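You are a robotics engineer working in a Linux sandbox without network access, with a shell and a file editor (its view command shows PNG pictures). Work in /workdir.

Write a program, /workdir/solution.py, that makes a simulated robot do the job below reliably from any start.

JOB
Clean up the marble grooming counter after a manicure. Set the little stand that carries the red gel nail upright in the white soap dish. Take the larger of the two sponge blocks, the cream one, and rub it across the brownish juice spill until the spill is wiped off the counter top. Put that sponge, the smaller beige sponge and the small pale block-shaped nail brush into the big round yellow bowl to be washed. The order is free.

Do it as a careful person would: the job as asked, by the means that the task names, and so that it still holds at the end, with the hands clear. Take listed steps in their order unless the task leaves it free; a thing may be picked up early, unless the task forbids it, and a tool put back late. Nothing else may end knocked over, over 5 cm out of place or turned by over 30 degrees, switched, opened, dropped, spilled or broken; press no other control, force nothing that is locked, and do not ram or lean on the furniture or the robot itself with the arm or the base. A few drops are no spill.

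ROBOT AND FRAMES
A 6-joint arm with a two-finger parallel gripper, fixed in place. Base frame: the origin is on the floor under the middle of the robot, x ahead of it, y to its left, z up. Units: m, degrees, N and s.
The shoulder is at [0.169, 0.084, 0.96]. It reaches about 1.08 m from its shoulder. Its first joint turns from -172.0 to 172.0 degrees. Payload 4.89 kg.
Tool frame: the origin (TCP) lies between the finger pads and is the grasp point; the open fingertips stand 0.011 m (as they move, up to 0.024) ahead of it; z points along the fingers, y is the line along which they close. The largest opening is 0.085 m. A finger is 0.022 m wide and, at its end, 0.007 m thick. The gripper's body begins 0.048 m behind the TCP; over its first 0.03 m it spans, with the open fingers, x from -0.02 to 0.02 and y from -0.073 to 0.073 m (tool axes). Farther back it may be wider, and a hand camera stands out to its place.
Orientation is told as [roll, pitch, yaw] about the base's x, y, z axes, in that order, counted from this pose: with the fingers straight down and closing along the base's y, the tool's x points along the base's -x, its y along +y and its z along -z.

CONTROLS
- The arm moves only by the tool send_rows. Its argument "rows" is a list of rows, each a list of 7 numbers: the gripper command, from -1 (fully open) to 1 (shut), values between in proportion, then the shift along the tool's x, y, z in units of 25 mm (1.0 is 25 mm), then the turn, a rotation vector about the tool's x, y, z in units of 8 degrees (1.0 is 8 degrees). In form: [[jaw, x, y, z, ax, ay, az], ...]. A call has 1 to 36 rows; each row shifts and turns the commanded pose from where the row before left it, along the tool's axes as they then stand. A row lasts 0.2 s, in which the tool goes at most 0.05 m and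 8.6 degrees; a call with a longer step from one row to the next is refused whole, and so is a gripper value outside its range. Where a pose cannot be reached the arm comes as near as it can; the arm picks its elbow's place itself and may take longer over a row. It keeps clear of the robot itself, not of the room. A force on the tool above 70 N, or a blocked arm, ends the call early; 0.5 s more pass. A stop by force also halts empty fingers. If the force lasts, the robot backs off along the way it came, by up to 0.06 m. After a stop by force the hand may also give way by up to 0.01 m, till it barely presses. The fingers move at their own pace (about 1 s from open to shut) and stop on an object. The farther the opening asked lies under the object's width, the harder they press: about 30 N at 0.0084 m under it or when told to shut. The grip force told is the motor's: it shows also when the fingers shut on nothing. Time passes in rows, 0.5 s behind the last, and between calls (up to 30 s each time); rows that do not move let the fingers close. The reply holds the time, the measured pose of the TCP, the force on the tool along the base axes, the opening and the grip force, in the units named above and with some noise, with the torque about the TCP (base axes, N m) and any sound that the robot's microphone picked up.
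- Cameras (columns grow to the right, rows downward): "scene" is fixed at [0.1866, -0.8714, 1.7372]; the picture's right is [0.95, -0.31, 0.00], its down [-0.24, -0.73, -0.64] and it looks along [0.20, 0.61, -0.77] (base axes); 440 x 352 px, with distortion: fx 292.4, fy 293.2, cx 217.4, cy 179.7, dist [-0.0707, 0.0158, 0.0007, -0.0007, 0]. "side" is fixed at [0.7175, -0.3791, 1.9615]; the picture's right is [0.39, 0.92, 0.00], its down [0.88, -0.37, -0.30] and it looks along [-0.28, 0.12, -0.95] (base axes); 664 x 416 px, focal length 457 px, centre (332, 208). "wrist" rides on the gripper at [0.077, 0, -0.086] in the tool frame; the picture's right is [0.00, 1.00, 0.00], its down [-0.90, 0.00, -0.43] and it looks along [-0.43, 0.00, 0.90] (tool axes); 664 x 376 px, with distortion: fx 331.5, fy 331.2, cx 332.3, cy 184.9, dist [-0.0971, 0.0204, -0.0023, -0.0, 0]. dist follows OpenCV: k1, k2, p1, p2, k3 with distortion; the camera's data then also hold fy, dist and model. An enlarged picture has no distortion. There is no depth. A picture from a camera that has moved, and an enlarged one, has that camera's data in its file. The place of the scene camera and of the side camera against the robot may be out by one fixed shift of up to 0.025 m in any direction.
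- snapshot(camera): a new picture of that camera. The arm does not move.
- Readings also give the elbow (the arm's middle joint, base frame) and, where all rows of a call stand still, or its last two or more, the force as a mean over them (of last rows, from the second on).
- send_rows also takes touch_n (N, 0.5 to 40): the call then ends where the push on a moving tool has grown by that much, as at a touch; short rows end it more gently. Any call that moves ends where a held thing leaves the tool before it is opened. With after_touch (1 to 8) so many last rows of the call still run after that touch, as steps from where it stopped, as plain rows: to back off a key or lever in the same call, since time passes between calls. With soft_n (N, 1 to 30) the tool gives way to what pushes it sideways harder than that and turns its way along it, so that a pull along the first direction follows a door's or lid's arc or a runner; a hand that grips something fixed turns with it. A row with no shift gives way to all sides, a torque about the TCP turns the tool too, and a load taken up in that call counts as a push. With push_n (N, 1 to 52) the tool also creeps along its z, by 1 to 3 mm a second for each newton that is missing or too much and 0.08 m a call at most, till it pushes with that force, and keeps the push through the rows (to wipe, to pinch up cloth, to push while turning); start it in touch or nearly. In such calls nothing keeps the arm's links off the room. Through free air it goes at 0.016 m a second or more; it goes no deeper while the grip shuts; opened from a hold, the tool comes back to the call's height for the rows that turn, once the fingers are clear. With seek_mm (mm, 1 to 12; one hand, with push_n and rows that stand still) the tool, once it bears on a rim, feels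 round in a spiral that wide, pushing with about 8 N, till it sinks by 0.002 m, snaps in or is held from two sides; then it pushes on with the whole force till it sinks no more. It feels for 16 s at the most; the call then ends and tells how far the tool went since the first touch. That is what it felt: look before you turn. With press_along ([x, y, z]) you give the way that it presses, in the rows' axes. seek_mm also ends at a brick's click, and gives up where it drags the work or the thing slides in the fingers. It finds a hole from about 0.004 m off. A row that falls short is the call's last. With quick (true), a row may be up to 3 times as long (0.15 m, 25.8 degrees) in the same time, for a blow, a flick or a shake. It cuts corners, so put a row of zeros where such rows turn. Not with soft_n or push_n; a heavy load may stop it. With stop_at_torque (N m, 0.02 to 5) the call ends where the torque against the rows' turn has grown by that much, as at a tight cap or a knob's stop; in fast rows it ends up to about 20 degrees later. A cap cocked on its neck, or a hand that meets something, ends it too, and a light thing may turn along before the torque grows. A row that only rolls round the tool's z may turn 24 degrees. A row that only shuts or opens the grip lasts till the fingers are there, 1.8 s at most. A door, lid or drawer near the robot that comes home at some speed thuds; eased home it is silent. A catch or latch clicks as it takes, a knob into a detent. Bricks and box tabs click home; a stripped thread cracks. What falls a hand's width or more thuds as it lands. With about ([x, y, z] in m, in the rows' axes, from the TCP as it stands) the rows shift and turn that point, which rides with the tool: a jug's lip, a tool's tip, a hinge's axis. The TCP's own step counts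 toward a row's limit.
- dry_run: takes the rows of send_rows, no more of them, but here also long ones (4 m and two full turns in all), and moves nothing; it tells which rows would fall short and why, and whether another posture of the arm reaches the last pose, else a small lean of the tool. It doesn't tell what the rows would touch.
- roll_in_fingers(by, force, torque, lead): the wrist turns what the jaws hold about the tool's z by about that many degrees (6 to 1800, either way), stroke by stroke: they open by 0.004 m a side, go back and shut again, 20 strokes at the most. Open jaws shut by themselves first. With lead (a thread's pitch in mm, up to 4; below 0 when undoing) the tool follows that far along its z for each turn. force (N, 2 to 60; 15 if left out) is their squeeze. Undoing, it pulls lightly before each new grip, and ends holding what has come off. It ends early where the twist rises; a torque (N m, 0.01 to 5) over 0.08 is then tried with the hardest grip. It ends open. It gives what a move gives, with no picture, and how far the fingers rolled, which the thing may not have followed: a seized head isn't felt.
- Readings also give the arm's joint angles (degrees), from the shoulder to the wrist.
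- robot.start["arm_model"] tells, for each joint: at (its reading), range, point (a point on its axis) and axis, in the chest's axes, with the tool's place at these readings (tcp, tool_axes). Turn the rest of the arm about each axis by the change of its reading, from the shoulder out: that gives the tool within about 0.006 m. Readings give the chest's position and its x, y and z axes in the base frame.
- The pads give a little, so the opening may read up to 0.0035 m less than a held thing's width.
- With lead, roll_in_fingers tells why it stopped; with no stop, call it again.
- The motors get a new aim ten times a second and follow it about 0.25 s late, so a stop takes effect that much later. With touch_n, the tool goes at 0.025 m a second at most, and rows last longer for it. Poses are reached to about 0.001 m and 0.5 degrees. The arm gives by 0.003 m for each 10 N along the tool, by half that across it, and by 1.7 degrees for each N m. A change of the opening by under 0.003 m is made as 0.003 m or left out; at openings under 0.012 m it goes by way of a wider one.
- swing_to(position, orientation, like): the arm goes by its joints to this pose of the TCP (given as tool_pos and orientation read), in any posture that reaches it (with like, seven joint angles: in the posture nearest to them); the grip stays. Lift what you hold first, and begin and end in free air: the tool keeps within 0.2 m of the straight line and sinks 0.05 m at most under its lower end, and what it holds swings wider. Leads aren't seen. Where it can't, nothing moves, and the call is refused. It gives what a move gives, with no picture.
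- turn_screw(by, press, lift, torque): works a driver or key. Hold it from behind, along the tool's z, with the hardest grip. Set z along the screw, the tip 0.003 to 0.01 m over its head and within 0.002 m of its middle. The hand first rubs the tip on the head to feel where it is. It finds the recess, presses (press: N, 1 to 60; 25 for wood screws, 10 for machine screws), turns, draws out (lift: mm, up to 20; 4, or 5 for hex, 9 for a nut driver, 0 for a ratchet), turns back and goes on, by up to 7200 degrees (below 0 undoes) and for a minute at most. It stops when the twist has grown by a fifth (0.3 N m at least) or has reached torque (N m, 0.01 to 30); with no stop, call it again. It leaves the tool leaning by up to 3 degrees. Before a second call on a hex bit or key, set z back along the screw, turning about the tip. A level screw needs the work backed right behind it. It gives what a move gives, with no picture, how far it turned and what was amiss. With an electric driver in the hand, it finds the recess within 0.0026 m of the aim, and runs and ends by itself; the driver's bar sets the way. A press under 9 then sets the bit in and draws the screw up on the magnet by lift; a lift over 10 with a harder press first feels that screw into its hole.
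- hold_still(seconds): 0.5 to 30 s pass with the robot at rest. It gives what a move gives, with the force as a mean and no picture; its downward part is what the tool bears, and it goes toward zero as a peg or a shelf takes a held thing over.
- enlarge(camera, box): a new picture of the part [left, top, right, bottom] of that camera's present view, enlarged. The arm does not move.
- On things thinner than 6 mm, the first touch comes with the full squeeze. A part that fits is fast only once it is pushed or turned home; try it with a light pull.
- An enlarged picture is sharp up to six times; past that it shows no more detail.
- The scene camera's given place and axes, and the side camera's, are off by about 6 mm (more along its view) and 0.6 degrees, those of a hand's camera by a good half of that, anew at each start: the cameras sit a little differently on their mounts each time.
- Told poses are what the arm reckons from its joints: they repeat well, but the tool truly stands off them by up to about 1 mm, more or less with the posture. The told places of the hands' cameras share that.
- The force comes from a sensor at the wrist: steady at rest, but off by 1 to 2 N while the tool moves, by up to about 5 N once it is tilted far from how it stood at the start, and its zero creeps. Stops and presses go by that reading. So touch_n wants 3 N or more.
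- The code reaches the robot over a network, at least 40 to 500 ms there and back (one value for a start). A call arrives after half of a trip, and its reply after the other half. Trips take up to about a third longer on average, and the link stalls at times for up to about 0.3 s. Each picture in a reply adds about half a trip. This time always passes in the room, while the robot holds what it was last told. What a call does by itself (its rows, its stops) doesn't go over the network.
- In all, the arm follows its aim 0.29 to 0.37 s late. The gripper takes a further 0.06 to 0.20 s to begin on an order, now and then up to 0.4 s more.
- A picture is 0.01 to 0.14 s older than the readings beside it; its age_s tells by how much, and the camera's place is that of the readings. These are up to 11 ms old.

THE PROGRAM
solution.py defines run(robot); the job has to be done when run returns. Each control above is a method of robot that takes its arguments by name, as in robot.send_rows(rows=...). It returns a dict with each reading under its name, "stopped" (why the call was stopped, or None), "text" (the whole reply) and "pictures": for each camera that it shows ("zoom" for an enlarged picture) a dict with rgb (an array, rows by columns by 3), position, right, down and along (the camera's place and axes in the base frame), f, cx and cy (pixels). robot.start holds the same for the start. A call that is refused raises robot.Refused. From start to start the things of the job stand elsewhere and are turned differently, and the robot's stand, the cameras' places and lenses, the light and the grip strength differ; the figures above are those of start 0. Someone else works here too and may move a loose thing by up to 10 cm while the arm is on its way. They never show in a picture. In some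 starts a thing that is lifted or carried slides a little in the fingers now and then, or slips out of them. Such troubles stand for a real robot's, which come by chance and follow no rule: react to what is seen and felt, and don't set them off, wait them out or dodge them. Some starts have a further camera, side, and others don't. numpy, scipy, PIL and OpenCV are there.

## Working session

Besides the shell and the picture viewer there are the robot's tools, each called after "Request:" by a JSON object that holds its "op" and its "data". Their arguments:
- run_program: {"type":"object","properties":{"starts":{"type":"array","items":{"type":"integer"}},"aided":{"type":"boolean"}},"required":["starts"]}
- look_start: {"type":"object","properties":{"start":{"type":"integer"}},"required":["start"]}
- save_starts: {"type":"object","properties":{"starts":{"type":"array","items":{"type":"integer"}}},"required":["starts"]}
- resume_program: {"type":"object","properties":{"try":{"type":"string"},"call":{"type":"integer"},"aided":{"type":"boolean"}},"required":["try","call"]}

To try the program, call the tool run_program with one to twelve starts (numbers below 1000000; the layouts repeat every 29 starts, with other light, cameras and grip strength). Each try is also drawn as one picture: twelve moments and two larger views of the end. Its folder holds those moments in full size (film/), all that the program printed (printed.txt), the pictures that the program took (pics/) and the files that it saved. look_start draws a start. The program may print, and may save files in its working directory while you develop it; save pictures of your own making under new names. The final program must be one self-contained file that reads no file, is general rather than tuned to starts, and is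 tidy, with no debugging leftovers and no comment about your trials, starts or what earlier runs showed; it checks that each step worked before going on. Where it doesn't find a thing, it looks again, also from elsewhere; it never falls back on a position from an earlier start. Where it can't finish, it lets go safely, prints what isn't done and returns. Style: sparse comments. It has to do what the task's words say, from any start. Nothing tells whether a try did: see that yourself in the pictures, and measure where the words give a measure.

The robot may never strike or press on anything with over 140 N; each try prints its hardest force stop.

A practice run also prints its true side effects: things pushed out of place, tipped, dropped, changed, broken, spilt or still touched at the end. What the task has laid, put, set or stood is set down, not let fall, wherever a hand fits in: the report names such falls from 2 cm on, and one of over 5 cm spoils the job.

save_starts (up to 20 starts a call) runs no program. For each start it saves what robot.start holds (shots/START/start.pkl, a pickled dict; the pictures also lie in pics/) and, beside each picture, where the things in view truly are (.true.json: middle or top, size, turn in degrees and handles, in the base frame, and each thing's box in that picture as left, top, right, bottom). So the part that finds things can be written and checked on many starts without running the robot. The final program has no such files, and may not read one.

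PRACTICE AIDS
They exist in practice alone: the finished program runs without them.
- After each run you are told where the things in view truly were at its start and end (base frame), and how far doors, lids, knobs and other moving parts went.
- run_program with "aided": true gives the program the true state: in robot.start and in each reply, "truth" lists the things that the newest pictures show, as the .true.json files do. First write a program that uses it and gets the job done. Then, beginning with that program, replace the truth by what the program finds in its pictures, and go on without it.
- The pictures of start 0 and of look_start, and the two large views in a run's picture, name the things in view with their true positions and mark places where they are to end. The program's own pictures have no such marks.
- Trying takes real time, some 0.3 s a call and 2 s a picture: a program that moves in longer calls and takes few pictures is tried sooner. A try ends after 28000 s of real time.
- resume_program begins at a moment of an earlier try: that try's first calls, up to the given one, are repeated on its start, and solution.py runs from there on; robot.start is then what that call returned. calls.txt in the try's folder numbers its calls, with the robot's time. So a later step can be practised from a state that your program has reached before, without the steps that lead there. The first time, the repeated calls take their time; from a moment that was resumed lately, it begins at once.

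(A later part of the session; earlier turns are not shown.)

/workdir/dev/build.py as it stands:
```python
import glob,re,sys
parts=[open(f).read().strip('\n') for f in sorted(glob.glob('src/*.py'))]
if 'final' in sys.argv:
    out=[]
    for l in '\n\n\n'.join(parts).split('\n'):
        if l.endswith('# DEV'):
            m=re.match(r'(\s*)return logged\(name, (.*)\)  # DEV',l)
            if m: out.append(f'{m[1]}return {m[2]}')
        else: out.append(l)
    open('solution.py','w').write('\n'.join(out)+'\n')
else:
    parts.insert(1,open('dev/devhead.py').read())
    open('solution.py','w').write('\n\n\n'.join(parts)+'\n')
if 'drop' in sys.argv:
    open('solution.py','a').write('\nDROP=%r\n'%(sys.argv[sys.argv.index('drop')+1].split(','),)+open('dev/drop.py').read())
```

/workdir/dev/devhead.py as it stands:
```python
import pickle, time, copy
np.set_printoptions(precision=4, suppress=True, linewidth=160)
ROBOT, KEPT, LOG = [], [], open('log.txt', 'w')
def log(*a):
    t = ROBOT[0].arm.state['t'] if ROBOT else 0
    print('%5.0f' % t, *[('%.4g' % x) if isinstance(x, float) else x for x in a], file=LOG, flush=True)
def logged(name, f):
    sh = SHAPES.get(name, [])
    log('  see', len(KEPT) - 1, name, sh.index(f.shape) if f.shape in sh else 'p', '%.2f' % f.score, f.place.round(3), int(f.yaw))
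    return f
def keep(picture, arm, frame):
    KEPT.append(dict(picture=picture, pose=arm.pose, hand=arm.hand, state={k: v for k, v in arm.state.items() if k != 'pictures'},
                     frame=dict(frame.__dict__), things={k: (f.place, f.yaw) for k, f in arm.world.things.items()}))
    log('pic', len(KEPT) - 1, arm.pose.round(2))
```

Request:
{"op": "run_program", "data": {"starts": [35,36,37,40,42,43,45,47]}}

```text
start 35: the program ran to its end; ended at 381 s after 197 calls; force stops 0; side effects: none; picture: runs/019_start35/film.png
truly, at the start (base frame, m): gel nail stand middle [0.701, -0.002, 0.856], turned 70.0 degrees; soap dish top [0.127, -0.523, 0.845], turned -45.0 degrees; face sponge middle [0.425, -0.707, 0.855]; spinbowl top [0.643, -0.078, 0.844], turned -45.0 degrees; makeup sponge middle [0.389, -0.318, 0.854]; nail brush middle [0.473, -0.445, 0.846], turned 40.0 degrees; soap dish middle [0.127, -0.523, 0.863], turned -45.0 degrees; hair dryer switch middle [0.104, -0.726, 0.882], turned to -0.0 degrees (shut 0.0, open 50.0); hair dryer middle [0.148, -0.692, 0.882], turned 175.0 degrees; flosser wand middle [0.435, -0.534, 1.056], turned -135.0 degrees; hairbrush middle [-0.062, -0.686, 0.86], turned -130.0 degrees
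truly, at the end (base frame, m): gel nail stand middle [0.127, -0.523, 0.86], turned 74.0 degrees; soap dish top [0.127, -0.523, 0.845], turned -45.0 degrees; face sponge middle [0.636, -0.101, 0.859]; spinbowl top [0.644, -0.077, 0.844], turned -45.0 degrees; makeup sponge middle [0.674, -0.045, 0.858]; nail brush middle [0.615, -0.049, 0.85], turned 44.0 degrees; soap dish middle [0.127, -0.523, 0.863], turned -45.0 degrees; hair dryer middle [0.148, -0.692, 0.882], turned 175.0 degrees; hairbrush middle [-0.062, -0.686, 0.86], turned -130.0 degrees; flosser hose middle [0.413, -0.611, 0.918]; creams drawer middle [0.129, -0.676, 0.65], slid to 0.0 (shut 0.0, open 0.343); flosser wand middle [0.435, -0.534, 1.056], turned -135.0 degrees; flosser dial middle [0.453, -0.509, 0.89], turned to 0.0 degrees (shut 0.0, open 180.0); hair dryer cord middle [0.139, -0.913, 0.855]; water flosser middle [0.502, -0.558, 0.929], turned -135.0 degrees
truly, parts that move: hair dryer switch turns from 0 (shut) to 50 (open) degrees: -0 at the start, -0 to -0 on the way, -0 at the end; flosser dial turns from 0 (shut) to 180 (open) degrees: 0 at the start, 0 to 0 on the way, 0 at the end; demister switch turns from 0 (shut) to 50 (open) degrees: -0 at the start, -0 to -0 on the way, -0 at the end; nail lamp button slides from 0 (shut) to 3 (open) mm: -0 at the start, -0 to -0 on the way, -0 at the end; roller heater switch turns from 0 (shut) to 50 (open) degrees: -0 at the start, -0 to -0 on the way, -0 at the end; roller heater lid turns from 0 (shut) to 105 (open) degrees: -0 at the start, -0 to -0 on the way, -0 at the end; wax warmer lid turns from 0 (shut) to 105 (open) degrees: -0 at the start, -0 to -0 on the way, -0 at the end; wax warmer dial turns from 0 (shut) to 180 (open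) degrees: 0 at the start, 0 to 0 on the way, 0 at the end
All done.

start 36: the program ran to its end; ended at 381 s after 207 calls; force stops 0; side effects: none; picture: runs/019_start36/film.png
truly, at the start (base frame, m): gel nail stand middle [0.629, -0.338, 0.856], turned 108.0 degrees; soap dish top [0.304, -0.488, 0.845], turned -45.0 degrees; face sponge middle [0.601, -0.672, 0.855]; spinbowl top [0.82, -0.042, 0.844], turned -45.0 degrees; makeup sponge middle [0.566, -0.283, 0.854]; nail brush middle [0.489, -0.288, 0.846], turned 152.0 degrees; soap dish middle [0.304, -0.488, 0.863], turned -45.0 degrees; flosser wand middle [0.612, -0.498, 1.056], turned -135.0 degrees
truly, at the end (base frame, m): gel nail stand middle [0.303, -0.49, 0.86], turned 105.0 degrees; soap dish top [0.304, -0.488, 0.845], turned -45.0 degrees; face sponge middle [0.849, -0.044, 0.859]; spinbowl top [0.82, -0.042, 0.844], turned -45.0 degrees; makeup sponge middle [0.784, -0.063, 0.858]; nail brush middle [0.786, -0.024, 0.85], turned -175.0 degrees; soap dish middle [0.304, -0.488, 0.863], turned -45.0 degrees; hair dryer middle [0.325, -0.656, 0.882], turned 175.0 degrees; hair dryer switch middle [0.281, -0.69, 0.882], turned to -0.0 degrees (shut 0.0, open 50.0); flosser hose middle [0.589, -0.576, 0.918]; flosser wand middle [0.612, -0.498, 1.056], turned -135.0 degrees; flosser dial middle [0.63, -0.474, 0.89], turned to 0.0 degrees (shut 0.0, open 180.0); hairbrush middle [0.114, -0.651, 0.86], turned -130.0 degrees; water flosser middle [0.679, -0.523, 0.929], turned -135.0 degrees; creams drawer middle [0.306, -0.64, 0.65], slid to 0.0 (shut 0.0, open 0.343); demister switch middle [0.661, -0.703, 1.125], turned to -0.0 degrees (shut 0.0, open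 50.0)
truly, parts that move: demister switch turns from 0 (shut) to 50 (open) degrees: -0 at the start, -0 to -0 on the way, -0 at the end; hair dryer switch turns from 0 (shut) to 50 (open) degrees: -0 at the start, -0 to -0 on the way, -0 at the end; flosser dial turns from 0 (shut) to 180 (open) degrees: 0 at the start, 0 to 0 on the way, 0 at the end; nail lamp button slides from 0 (shut) to 3 (open) mm: -0 at the start, -0 to -0 on the way, -0 at the end; roller heater lid turns from 0 (shut) to 105 (open) degrees: -0 at the start, -0 to -0 on the way, -0 at the end; roller heater switch turns from 0 (shut) to 50 (open) degrees: -0 at the start, -0 to -0 on the way, -0 at the end; wax warmer lid turns from 0 (shut) to 105 (open) degrees: -0 at the start, -0 to -0 on the way, -0 at the end; curlers drawer slides from 0 (shut) to 343 (open) mm: 0 at the start, 0 to 0 on the way, 0 at the end
small sponge: the bowl stands elsewhere
All done.

start 37: the program ran to its end; ended at 391 s after 194 calls; force stops 0; side effects: none; picture: runs/019_start37/film.png
truly, at the start (base frame, m): gel nail stand middle [0.608, -0.136, 0.856], turned -3.0 degrees; soap dish top [0.198, -0.452, 0.845], turned -45.0 degrees; face sponge middle [0.495, -0.636, 0.855]; spinbowl top [0.703, 0.009, 0.844], turned -47.0 degrees; makeup sponge middle [0.46, -0.247, 0.854]; nail brush middle [0.736, -0.097, 0.846], turned 106.0 degrees
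truly, at the end (base frame, m): gel nail stand middle [0.199, -0.454, 0.86], turned -3.0 degrees; soap dish top [0.198, -0.452, 0.845], turned -45.0 degrees; face sponge middle [0.697, 0.036, 0.859]; spinbowl top [0.703, 0.009, 0.844], turned -47.0 degrees; makeup sponge middle [0.741, -0.013, 0.858]; nail brush middle [0.687, -0.032, 0.85], turned 108.0 degrees; soap dish middle [0.198, -0.452, 0.863], turned -45.0 degrees; hair dryer middle [0.219, -0.621, 0.882], turned 175.0 degrees; hair dryer switch middle [0.175, -0.655, 0.882], turned to -0.0 degrees (shut 0.0, open 50.0); flosser hose middle [0.483, -0.54, 0.918]; hairbrush middle [0.008, -0.616, 0.86], turned -130.0 degrees; flosser wand middle [0.506, -0.463, 1.056], turned -135.0 degrees; flosser dial middle [0.524, -0.439, 0.89], turned to 0.0 degrees (shut 0.0, open 180.0); creams drawer middle [0.2, -0.605, 0.65], slid to 0.0 (shut 0.0, open 0.343); water flosser middle [0.573, -0.488, 0.929], turned -135.0 degrees; hair dryer cord middle [0.21, -0.842, 0.855]
truly, parts that move: flosser dial turns from 0 (shut) to 180 (open) degrees: 0 at the start, 0 to 0 on the way, 0 at the end; demister switch turns from 0 (shut) to 50 (open) degrees: -0 at the start, -0 to -0 on the way, -0 at the end; hair dryer switch turns from 0 (shut) to 50 (open) degrees: -0 at the start, -0 to -0 on the way, -0 at the end; third brown hair serum pump slides from 0 (shut) to 13 (open) mm: -0 at the start, -0 to -0 on the way, -0 at the end; nail lamp button slides from 0 (shut) to 3 (open) mm: -0 at the start, -0 to -0 on the way, -0 at the end; roller heater switch turns from 0 (shut) to 50 (open) degrees: -0 at the start, -0 to -0 on the way, -0 at the end; roller heater lid turns from 0 (shut) to 105 (open) degrees: -0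 at the start, -0 to -0 on the way, -0 at the end; towel warmer dial turns from 0 (shut) to 180 (open) degrees: 0 at the start, 0 to 0 on the way, 0 at the end
All done.

start 40: the program ran to its end; ended at 353 s after 197 calls; force stops 0; side effects: none; picture: runs/019_start40/film.png
truly, at the start (base frame, m): gel nail stand middle [0.578, -0.134, 0.856], turned -142.0 degrees; soap dish top [0.234, -0.559, 0.845], turned -45.0 degrees; face sponge middle [0.531, -0.742, 0.855]; spinbowl top [0.75, -0.113, 0.844], turned -45.0 degrees; makeup sponge middle [0.495, -0.353, 0.854]; nail brush middle [0.386, -0.365, 0.846], turned 101.0 degrees
truly, at the end (base frame, m): gel nail stand middle [0.234, -0.558, 0.86], turned -147.0 degrees; soap dish top [0.234, -0.559, 0.845], turned -45.0 degrees; face sponge middle [0.749, -0.087, 0.859]; spinbowl top [0.75, -0.113, 0.844], turned -45.0 degrees; makeup sponge middle [0.77, -0.151, 0.858]; nail brush middle [0.731, -0.148, 0.85], turned 95.0 degrees; soap dish middle [0.234, -0.559, 0.863], turned -45.0 degrees; hair dryer middle [0.254, -0.727, 0.882], turned 175.0 degrees; hair dryer switch middle [0.21, -0.761, 0.882], turned to -0.0 degrees (shut 0.0, open 50.0); flosser hose middle [0.519, -0.646, 0.918]; flosser wand middle [0.541, -0.569, 1.056], turned -135.0 degrees; flosser dial middle [0.559, -0.545, 0.89], turned to 0.0 degrees (shut 0.0, open 180.0); water flosser middle [0.608, -0.594, 0.929], turned -135.0 degrees; hairbrush middle [0.044, -0.722, 0.86], turned -130.0 degrees; creams drawer middle [0.235, -0.711, 0.65], slid to 0.0 (shut 0.0, open 0.343); water flosser cord middle [0.635, -0.719, 0.869]
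truly, parts that move: demister switch turns from 0 (shut) to 50 (open) degrees: -0 at the start, -0 to -0 on the way, -0 at the end; flosser dial turns from 0 (shut) to 180 (open) degrees: 0 at the start, 0 to 0 on the way, 0 at the end; hair dryer switch turns from 0 (shut) to 50 (open) degrees: -0 at the start, -0 to -0 on the way, -0 at the end; nail lamp button slides from 0 (shut) to 3 (open) mm: -0 at the start, -0 to -0 on the way, -0 at the end; roller heater switch turns from 0 (shut) to 50 (open) degrees: -0 at the start, -0 to -0 on the way, -0 at the end; roller heater lid turns from 0 (shut) to 105 (open) degrees: -0 at the start, -0 to -0 on the way, -0 at the end; towel warmer dial turns from 0 (shut) to 180 (open) degrees: 0 at the start, 0 to 0 on the way, 0 at the end; towel warmer door turns from 0 (shut) to 105 (open) degrees: 0 at the start, 0 to 0 on the way, 0 at the end
All done.

start 42: the program ran to its end; ended at 363 s after 197 calls; force stops 0; side effects: none; picture: runs/019_start42/film.png
truly, at the start (base frame, m): gel nail stand middle [0.528, -0.222, 0.856], turned -115.0 degrees; soap dish top [0.304, -0.488, 0.845], turned -45.0 degrees; face sponge middle [0.601, -0.672, 0.855]; spinbowl top [0.82, -0.042, 0.844], turned -45.0 degrees; makeup sponge middle [0.566, -0.283, 0.854]; nail brush middle [0.536, -0.342, 0.846], turned 41.0 degrees
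truly, at the end (base frame, m): gel nail stand middle [0.302, -0.49, 0.86], turned -120.0 degrees; soap dish top [0.304, -0.488, 0.845], turned -45.0 degrees; face sponge middle [0.798, -0.055, 0.859]; spinbowl top [0.82, -0.042, 0.844], turned -45.0 degrees; makeup sponge middle [0.864, -0.054, 0.858]; nail brush middle [0.846, -0.009, 0.85], turned 26.0 degrees; soap dish middle [0.304, -0.488, 0.863], turned -45.0 degrees; hair dryer switch middle [0.281, -0.69, 0.882], turned to -0.0 degrees (shut 0.0, open 50.0); hair dryer middle [0.325, -0.656, 0.882], turned 175.0 degrees; hairbrush middle [0.114, -0.651, 0.86], turned -130.0 degrees; flosser hose middle [0.589, -0.576, 0.918]; creams drawer middle [0.306, -0.64, 0.65], slid to 0.0 (shut 0.0, open 0.343); flosser wand middle [0.612, -0.498, 1.056], turned -135.0 degrees; flosser dial middle [0.63, -0.474, 0.89], turned to 0.0 degrees (shut 0.0, open 180.0); hair dryer cord middle [0.316, -0.878, 0.855]; water flosser middle [0.679, -0.523, 0.929], turned -135.0 degrees
truly, parts that move: flosser dial turns from 0 (shut) to 180 (open) degrees: 0 at the start, 0 to 0 on the way, 0 at the end; demister switch turns from 0 (shut) to 50 (open) degrees: -0 at the start, -0 to -0 on the way, -0 at the end; hair dryer switch turns from 0 (shut) to 50 (open) degrees: -0 at the start, -0 to -0 on the way, -0 at the end; nail lamp button slides from 0 (shut) to 3 (open) mm: -0 at the start, -0 to -0 on the way, -0 at the end; roller heater switch turns from 0 (shut) to 50 (open) degrees: -0 at the start, -0 to -0 on the way, -0 at the end; roller heater lid turns from 0 (shut) to 105 (open) degrees: -0 at the start, -0 to -0 on the way, -0 at the end; towel warmer dial turns from 0 (shut) to 180 (open) degrees: 0 at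 the start, 0 to 0 on the way, 0 at the end; wax warmer dial turns from 0 (shut) to 180 (open) degrees: 0 at the start, 0 to 0 on the way, 0 at the end
All done.

start 43: the program ran to its end; ended at 370 s after 197 calls; force stops 0; side effects: none; picture: runs/019_start43/film.png
truly, at the start (base frame, m): gel nail stand middle [0.434, -0.192, 0.856], turned -9.0 degrees; soap dish top [0.198, -0.452, 0.845], turned -45.0 degrees; face sponge middle [0.495, -0.636, 0.855]; spinbowl top [0.714, -0.007, 0.844], turned -45.0 degrees; makeup sponge middle [0.46, -0.247, 0.854]; nail brush middle [0.484, -0.438, 0.846], turned 135.0 degrees; flosser wand middle [0.506, -0.463, 1.056], turned -135.0 degrees; nail lamp button middle [0.679, -0.297, 0.932], slid to -0.0 (shut 0.0, open 0.003); flosser dial middle [0.524, -0.439, 0.89], turned to 0.0 degrees (shut 0.0, open 180.0); water flosser middle [0.573, -0.488, 0.929], turned -135.0 degrees; gel nail stand middle [0.523, -0.141, 0.856], turned -123.0 degrees; flosser hose middle [0.483, -0.54, 0.918]; nail lamp middle [0.693, -0.268, 0.884], turned -135.0 degrees; demister switch middle [0.555, -0.668, 1.125], turned to -0.0 degrees (shut 0.0, open 50.0); nail lamp plug middle [0.784, -0.472, 0.97], turned -135.0 degrees
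truly, at the end (base frame, m): gel nail stand middle [0.197, -0.453, 0.86], turned -15.0 degrees; soap dish top [0.198, -0.452, 0.845], turned -45.0 degrees; face sponge middle [0.736, -0.029, 0.859]; spinbowl top [0.715, -0.008, 0.844], turned -45.0 degrees; makeup sponge middle [0.671, 0.002, 0.858]; nail brush middle [0.707, 0.032, 0.85], turned 128.0 degrees; soap dish middle [0.198, -0.452, 0.863], turned -45.0 degrees; hair dryer middle [0.219, -0.621, 0.882], turned 175.0 degrees; hair dryer switch middle [0.175, -0.655, 0.882], turned to -0.0 degrees (shut 0.0, open 50.0); hairbrush middle [0.008, -0.616, 0.86], turned -130.0 degrees; flosser hose middle [0.483, -0.54, 0.918]; flosser wand middle [0.506, -0.463, 1.056], turned -135.0 degrees; flosser dial middle [0.524, -0.439, 0.89], turned to 0.0 degrees (shut 0.0, open 180.0); creams drawer middle [0.2, -0.605, 0.65], slid to 0.0 (shut 0.0, open 0.343); water flosser middle [0.573, -0.488, 0.929], turned -135.0 degrees; hair dryer cord middle [0.21, -0.842, 0.855]
truly, parts that move: nail lamp button slides from 0 (shut) to 3 (open) mm: -0 at the start, -0 to -0 on the way, -0 at the end; flosser dial turns from 0 (shut) to 180 (open) degrees: 0 at the start, 0 to 0 on the way, 0 at the end; demister switch turns from 0 (shut) to 50 (open) degrees: -0 at the start, -0 to -0 on the way, -0 at the end; hair dryer switch turns from 0 (shut) to 50 (open) degrees: -0 at the start, -0 to -0 on the way, -0 at the end; roller heater switch turns from 0 (shut) to 50 (open) degrees: -0 at the start, -0 to -0 on the way, -0 at the end; roller heater lid turns from 0 (shut) to 105 (open) degrees: -0 at the start, -0 to -0 on the way, -0 at the end; wax warmer dial turns from 0 (shut) to 180 (open) degrees: 0 at the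 start, 0 to 0 on the way, 0 at the end; wax warmer lid turns from 0 (shut) to 105 (open) degrees: -0 at the start, -0 to -0 on the way, -0 at the end
All done.

start 45: the program ran to its end; ended at 380 s after 198 calls; force stops 0; side effects: none; picture: runs/019_start45/film.png
truly, at the start (base frame, m): gel nail stand middle [0.551, -0.143, 0.856], turned 17.0 degrees; soap dish top [0.198, -0.523, 0.845], turned -45.0 degrees; face sponge middle [0.495, -0.707, 0.855]; spinbowl top [0.714, -0.077, 0.844], turned -45.0 degrees; makeup sponge middle [0.46, -0.318, 0.854]; nail brush middle [0.526, -0.457, 0.846], turned -178.0 degrees; flosser wand middle [0.506, -0.534, 1.056], turned -135.0 degrees; flosser dial middle [0.524, -0.509, 0.89], turned to 0.0 degrees (shut 0.0, open 180.0); flosser hose middle [0.483, -0.611, 0.918]; nail lamp button middle [0.679, -0.367, 0.932], slid to -0.0 (shut 0.0, open 0.003); water flosser middle [0.573, -0.558, 0.929], turned -135.0 degrees; demister switch middle [0.555, -0.739, 1.125], turned to -0.0 degrees (shut 0.0, open 50.0); gel nail stand middle [0.523, -0.212, 0.856], turned -123.0 degrees
truly, at the end (base frame, m): gel nail stand middle [0.197, -0.525, 0.86], turned -15.0 degrees; soap dish top [0.198, -0.523, 0.845], turned -45.0 degrees; face sponge middle [0.734, -0.09, 0.859]; spinbowl top [0.714, -0.078, 0.844], turned -45.0 degrees; makeup sponge middle [0.668, -0.089, 0.858]; nail brush middle [0.705, -0.041, 0.85], turned -164.0 degrees; soap dish middle [0.198, -0.523, 0.863], turned -45.0 degrees; hair dryer middle [0.219, -0.691, 0.882], turned 175.0 degrees; hair dryer switch middle [0.175, -0.726, 0.882], turned to -0.0 degrees (shut 0.0, open 50.0); flosser hose middle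 [0.483, -0.611, 0.918]; flosser wand middle [0.506, -0.534, 1.056], turned -135.0 degrees; flosser dial middle [0.524, -0.509, 0.89], turned to 0.0 degrees (shut 0.0, open 180.0); hairbrush middle [0.008, -0.686, 0.86], turned -130.0 degrees; water flosser middle [0.573, -0.558, 0.929], turned -135.0 degrees; creams drawer middle [0.2, -0.676, 0.65], slid to 0.0 (shut 0.0, open 0.343); gel nail stand middle [0.523, -0.212, 0.856], turned -123.0 degrees
truly, parts that move: flosser dial turns from 0 (shut) to 180 (open) degrees: 0 at the start, 0 to 0 on the way, 0 at the end; nail lamp button slides from 0 (shut) to 3 (open) mm: -0 at the start, -0 to -0 on the way, -0 at the end; demister switch turns from 0 (shut) to 50 (open) degrees: -0 at the start, -0 to -0 on the way, -0 at the end; hair dryer switch turns from 0 (shut) to 50 (open) degrees: -0 at the start, -0 to -0 on the way, -0 at the end; roller heater switch turns from 0 (shut) to 50 (open) degrees: -0 at the start, -0 to -0 on the way, -0 at the end; roller heater lid turns from 0 (shut) to 105 (open) degrees: -0 at the start, -0 to -0 on the way, -0 at the end; towel warmer dial turns from 0 (shut) to 180 (open) degrees: 0 at the start, 0 to 0 on the way, 0 at the end; towel warmer door turns from 0 (shut) to 105 (open) degrees: 0 at the start, 0 to 0 on the way, 0 at the end
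All done.

start 47: the program ran to its end; ended at 456 s after 208 calls; force stops 0; side effects: none; picture: runs/019_start47/film.png
truly, at the start (base frame, m): gel nail stand middle [0.538, -0.114, 0.856], turned -3.0 degrees; soap dish top [0.127, -0.452, 0.845], turned -45.0 degrees; face sponge middle [0.425, -0.636, 0.855]; spinbowl top [0.643, -0.007, 0.844], turned -45.0 degrees; makeup sponge middle [0.389, -0.247, 0.854]; nail brush middle [0.422, -0.362, 0.846], turned -73.0 degrees; drip bowl middle [0.643, -0.007, 0.884], turned -45.0 degrees; nail lamp button middle [0.608, -0.297, 0.932], slid to -0.0 (shut 0.0, open 0.003); gel nail stand middle [0.453, -0.141, 0.856], turned -123.0 degrees; roller heater switch middle [0.788, -0.095, 0.863], turned to -0.0 degrees (shut 0.0, open 50.0); nail lamp middle [0.622, -0.268, 0.884], turned -135.0 degrees; roller heater lid middle [0.884, -0.106, 0.934], turned to -0.0 degrees (shut 0.0, open 105.0); heated roller middle [0.792, 0.099, 0.871], turned -45.0 degrees
truly, at the end (base frame, m): gel nail stand middle [0.127, -0.454, 0.86], turned -39.0 degrees; soap dish top [0.127, -0.452, 0.845], turned -45.0 degrees; face sponge middle [0.666, -0.001, 0.859]; spinbowl top [0.644, -0.007, 0.844], turned -45.0 degrees; makeup sponge middle [0.616, -0.044, 0.858]; nail brush middle [0.61, 0.011, 0.85], turned -65.0 degrees; soap dish middle [0.127, -0.452, 0.863], turned -45.0 degrees; hair dryer middle [0.148, -0.621, 0.882], turned 175.0 degrees; hair dryer switch middle [0.104, -0.655, 0.882], turned to -0.0 degrees (shut 0.0, open 50.0); flosser hose middle [0.413, -0.54, 0.918]; flosser wand middle [0.435, -0.463, 1.056], turned -135.0 degrees; flosser dial middle [0.453, -0.439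, 0.89], turned to 0.0 degrees (shut 0.0, open 180.0); hairbrush middle [-0.062, -0.616, 0.86], turned -130.0 degrees; water flosser middle [0.502, -0.488, 0.929], turned -135.0 degrees; creams drawer middle [0.129, -0.605, 0.65], slid to 0.0 (shut 0.0, open 0.343); demister switch middle [0.485, -0.668, 1.125], turned to -0.0 degrees (shut 0.0, open 50.0)
truly, parts that move: nail lamp button slides from 0 (shut) to 3 (open) mm: -0 at the start, -0 to -0 on the way, -0 at the end; roller heater switch turns from 0 (shut) to 50 (open) degrees: -0 at the start, -0 to -0 on the way, -0 at the end; roller heater lid turns from 0 (shut) to 105 (open) degrees: -0 at the start, -0 to -0 on the way, -0 at the end; flosser dial turns from 0 (shut) to 180 (open) degrees: 0 at the start, 0 to 0 on the way, 0 at the end; demister switch turns from 0 (shut) to 50 (open) degrees: -0 at the start, -0 to -0 on the way, -0 at the end; third brown hair serum pump slides from 0 (shut) to 13 (open) mm: -0 at the start, -0 to -0 on the way, -0 at the end; hair dryer switch turns from 0 (shut) to 50 (open) degrees: -0 at the start, -0 to -0 on the way, -0 at the end; wax warmer dial turns from 0 (shut) to 180 (open) degrees: 0 at the start, 0 to 0 on the way, 0 at the end
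small sponge: the bowl stands elsewhere
All done.
```

```bash
cd /workdir; for s in 36 47; do grep -B3 -A8 MISHAP runs/019_start$s/log.txt | cut -c1-150; echo; done; grep -h 'left\|wipe' runs/019*/log.txt | cut -c1-60; ls runs/019_start47 runs/019_start47/film
```

```text
  173   see 24 bowl 0 0.87 [ 0.564 -0.132  0.   ] 0
  176 pic 25 [   0.49   -0.08    0.29 -110.6   -15.1    20.1 ]
  176   see 25 bowl 0 0.95 [ 0.565 -0.132  0.   ] 0
  176 MISHAP small sponge the bowl stands elsewhere [   0.4886   -0.0782    0.2924 -110.6     -15.1      20.1   ] 0.0259 3.7
  182 pic 26 [   0.53   -0.13    0.15 -129.8     0.1   -15.  ]
  182   see 26 bowl 0 0.64 [ 0.555 -0.136  0.   ] 0
  182 moved? bowl [-0.01   -0.0035  0.    ] 0
  192 stop stopped in row 4: the force on the tool changed by as much as was asked; the commanded pose now lies on the row's line, as far along as the
  192 set small sponge bowl True [   0.5336   -0.1262    0.0402 -130.        0.1     -15.0734] [ 0.0011 -0.0007 -0.0024  0.2    -0.      0.0734] [-1.6
  198 pic 27 [   0.53   -0.13    0.17 -129.8    -0.2     0.1 ]
  198   see 27 small sponge p 0.92 [ 0.533 -0.117  0.017] 51
  202 pic 28 [   0.54   -0.17    0.17 -169.8    -0.    -19.9 ]

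  202   see 24 bowl 0 0.87 [ 0.448 -0.132  0.   ] 0
  206 pic 25 [   0.42   -0.23    0.29 -170.2    -0.2   -20.2 ]
  206   see 25 bowl 0 0.94 [ 0.448 -0.132  0.   ] 0
  206 MISHAP small sponge the bowl stands elsewhere [   0.4233   -0.2273    0.2907 -170.2      -0.2     -20.2   ] 0.024 4.2
  213 pic 26 [   0.42   -0.14    0.15 -109.8    -0.2   -12.7 ]
  213   see 26 bowl 0 0.70 [ 0.444 -0.135  0.   ] 0
  213 moved? bowl [-0.0045 -0.0035  0.    ] 0
  224 stop stopped in row 5: the force on the tool changed by as much as was asked; the commanded pose now lies on the row's line, as far along as the
  224 set small sponge bowl True [   0.4167   -0.1436    0.0402 -110.       -0.2     -12.816 ] [-0.0005 -0.0004 -0.0032  0.2     0.      0.116 ] [-2.2
  231 pic 27 [   0.41   -0.15    0.16 -109.9     0.     -0.1 ]
  231   see 27 small sponge p 0.90 [ 0.413 -0.133  0.017] 70
  236 pic 28 [   0.43   -0.18    0.17 -149.9    -0.1   -20.  ]

  300 wipe True [ -0.1647  -0.1561   0.0336 -20.      -5.1  
  321 left 0 0 unseen 1215
  324 left 0 0 unseen 3
  327 left 0 0 unseen 0
  299 wipe True [ 0.0207 -0.167   0.0343 -4.9     0.1     0.
  321 left 0 0 unseen 1233
  324 left 0 0 unseen 11
  326 left 0 0 unseen 0
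  308 wipe True [-0.0511 -0.1689  0.0339 -5.2     0.2     0.
  331 left 0 0 unseen 1252
  333 left 0 0 unseen 0
  275 wipe True [-0.0951 -0.1693  0.0342 -5.2     0.1    -0.
  296 left 0 0 unseen 1297
  298 left 0 0 unseen 4
  300 left 0 0 unseen 0
  280 wipe True [-0.0046 -0.1681  0.0351 -4.8     0.2     0.
  301 left 0 0 unseen 1214
  305 left 0 0 unseen 2
  307 left 0 0 unseen 0
  286 wipe True [-0.0555 -0.1699  0.0336 -5.      0.     -0.
  307 left 0 0 unseen 1303
  311 left 0 0 unseen 12
  313 left 0 0 unseen 0
  300 wipe True [-0.0936 -0.17    0.0341 -5.     -0.1     0.
  322 left 0 0 unseen 1240
  325 left 0 0 unseen 7
  328 left 0 0 unseen 0
  360 wipe True [-0.0974 -0.1688  0.0345 -5.     -4.6     0.
  385 left 0 0 unseen 1254
  390 left 0 0 unseen 5
  393 left 0 0 unseen 0
runs/019_start47:
calls.txt
film
film.png
kept.pkl
log.txt
pics
printed.txt
solution.py

runs/019_start47/film:
00_0s.png
01_20s.png
02_52s.png
03_100s.png
04_125s.png
05_155s.png
06_198s.png
07_236s.png
08_284s.png
09_339s.png
10_400s.png
11_456s.png
```

View /workdir/runs/019_start47/film.png

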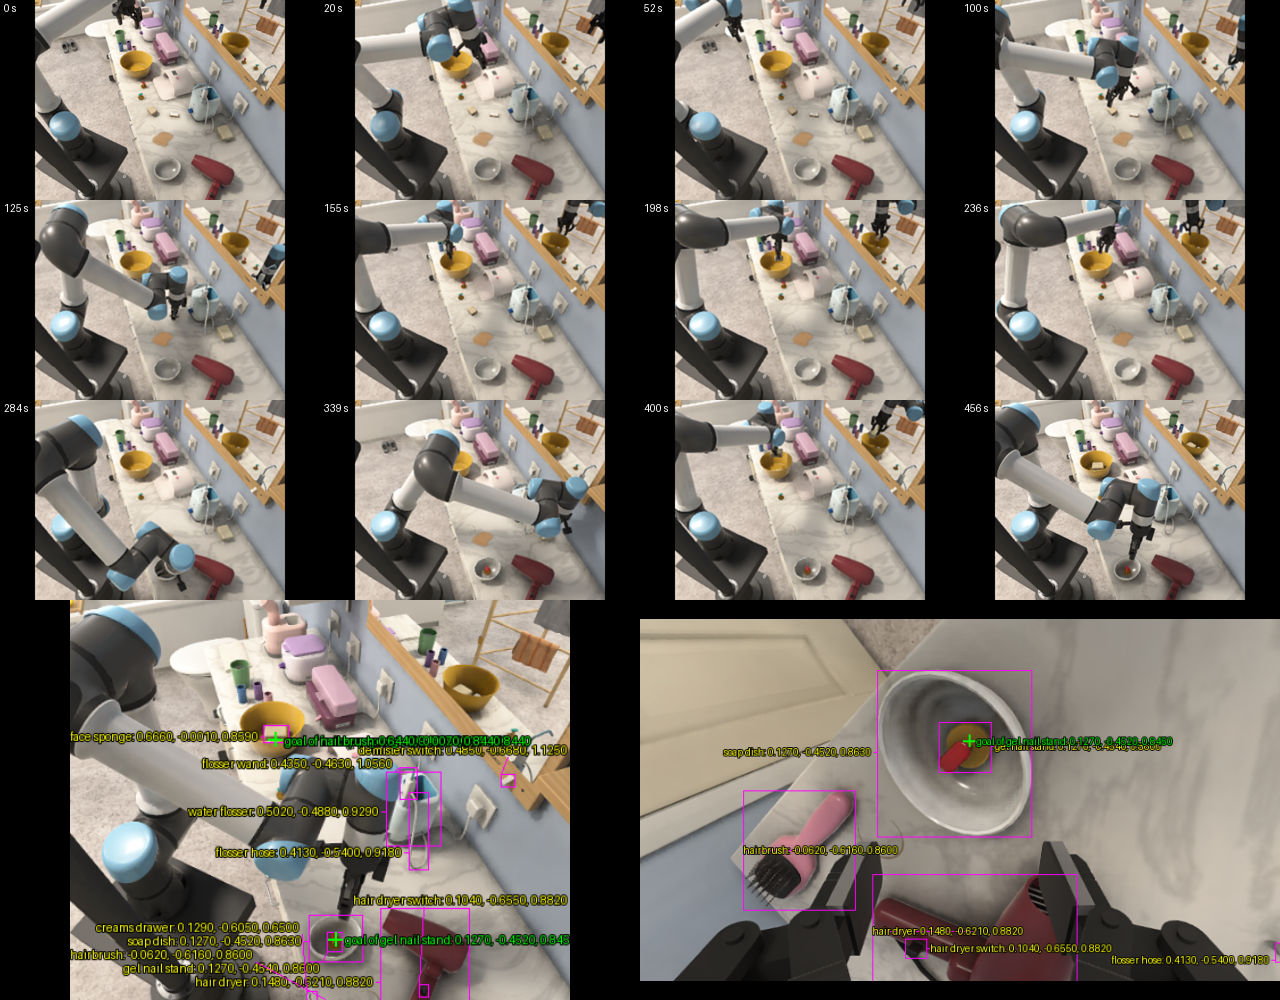

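```bash
cd /workdir; cp -r src dev/src_v4; python dev/build.py final; python dev/lint.py; md5sum solution.py; grep -n '#' solution.py | cut -c1-150; tail -18 solution.py
```

```text
unused def run
undefined []
long [] dev [] 1490
30073799dc76e7e3a56117994a60b065  solution.py
253:# Ranges of warmth, log(red / blue), and of greenness, both counted from the marble's tint.
287:        if colour == 'wood':  # only a narrow rim of it shows, so it is counted from its surroundings
391:    if colour == 'red':  # no other loose thing has this colour
515:# The bodies that belong to each mark or thing, in its own frame.
517:    'flosser': [box((-0.056, -0.13, -0.02), (0.056, -0.009, 0.18), 0.012),  # tank
518:                box((-0.014, -0.01, 0.036), (0.014, 0.016, 0.064)),  # dial
519:                box((-0.048, -0.048, 0.11), (-0.012, -0.006, 0.28)),  # wand
524:                box((-0.125, -0.22, 0.07), (-0.075, -0.175, 0.16)),  # plug
526:                box((-0.9, -0.3, 0.41), (-0.255, -0.085, 1))],  # shelf
528:             box((-0.06, 0.03, 0), (0.12, 0.116, 0.009)),  # tray
529:             disc(0.012, 0.085, 0.097)],  # button
531:               box((-0.115, -0.056, 0.05), (0.115, 0.042, 0.13), 0.01),  # lid
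532:               box((-0.069, 0.05, 0.012), (-0.049, 0.078, 0.034)),  # switch
533:               box((0.14, -0.2, 0), (0.5, 0.11, 1))],  # towel warmer
1063:# turn: from the thing's yaw; span and width: the openings that just clear it and that hold it; band: the heights
1064:# that are gripped; low: the height of the pads' lowest corner; aside: how far off their middle it is held.
1067:# A way for all three things to lie side by side on the bowl's floor: x, y and yaw.
1144:        # A fallen stand is best taken with the hand leaning over its nail, so that it can be turned upright.
1202:    rolls = 700 * (outward - outward.clip(-0.012, 0.012))  # near the wall the hand leans away from it
        for name in VESSEL:
            self.clear_away(name)
        self.eyes.locate('dish')
        for name in VESSEL:
            if name == 'stand' or not self.done[name]:
                self.clear_away(name)


def run(robot):
    job = Job(robot)
    try:
        job.work()
    except Exception as error:
        print(f'Cannot go on: {error}')
        if job.arm.load is not None:
            job.set_aside()
    undone = [words for name, words in UNDONE.items() if not job.done[name]]
    print('Not done, or not seen to be: ' + '; '.join(undone) + '.' if undone else 'All done.')
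```

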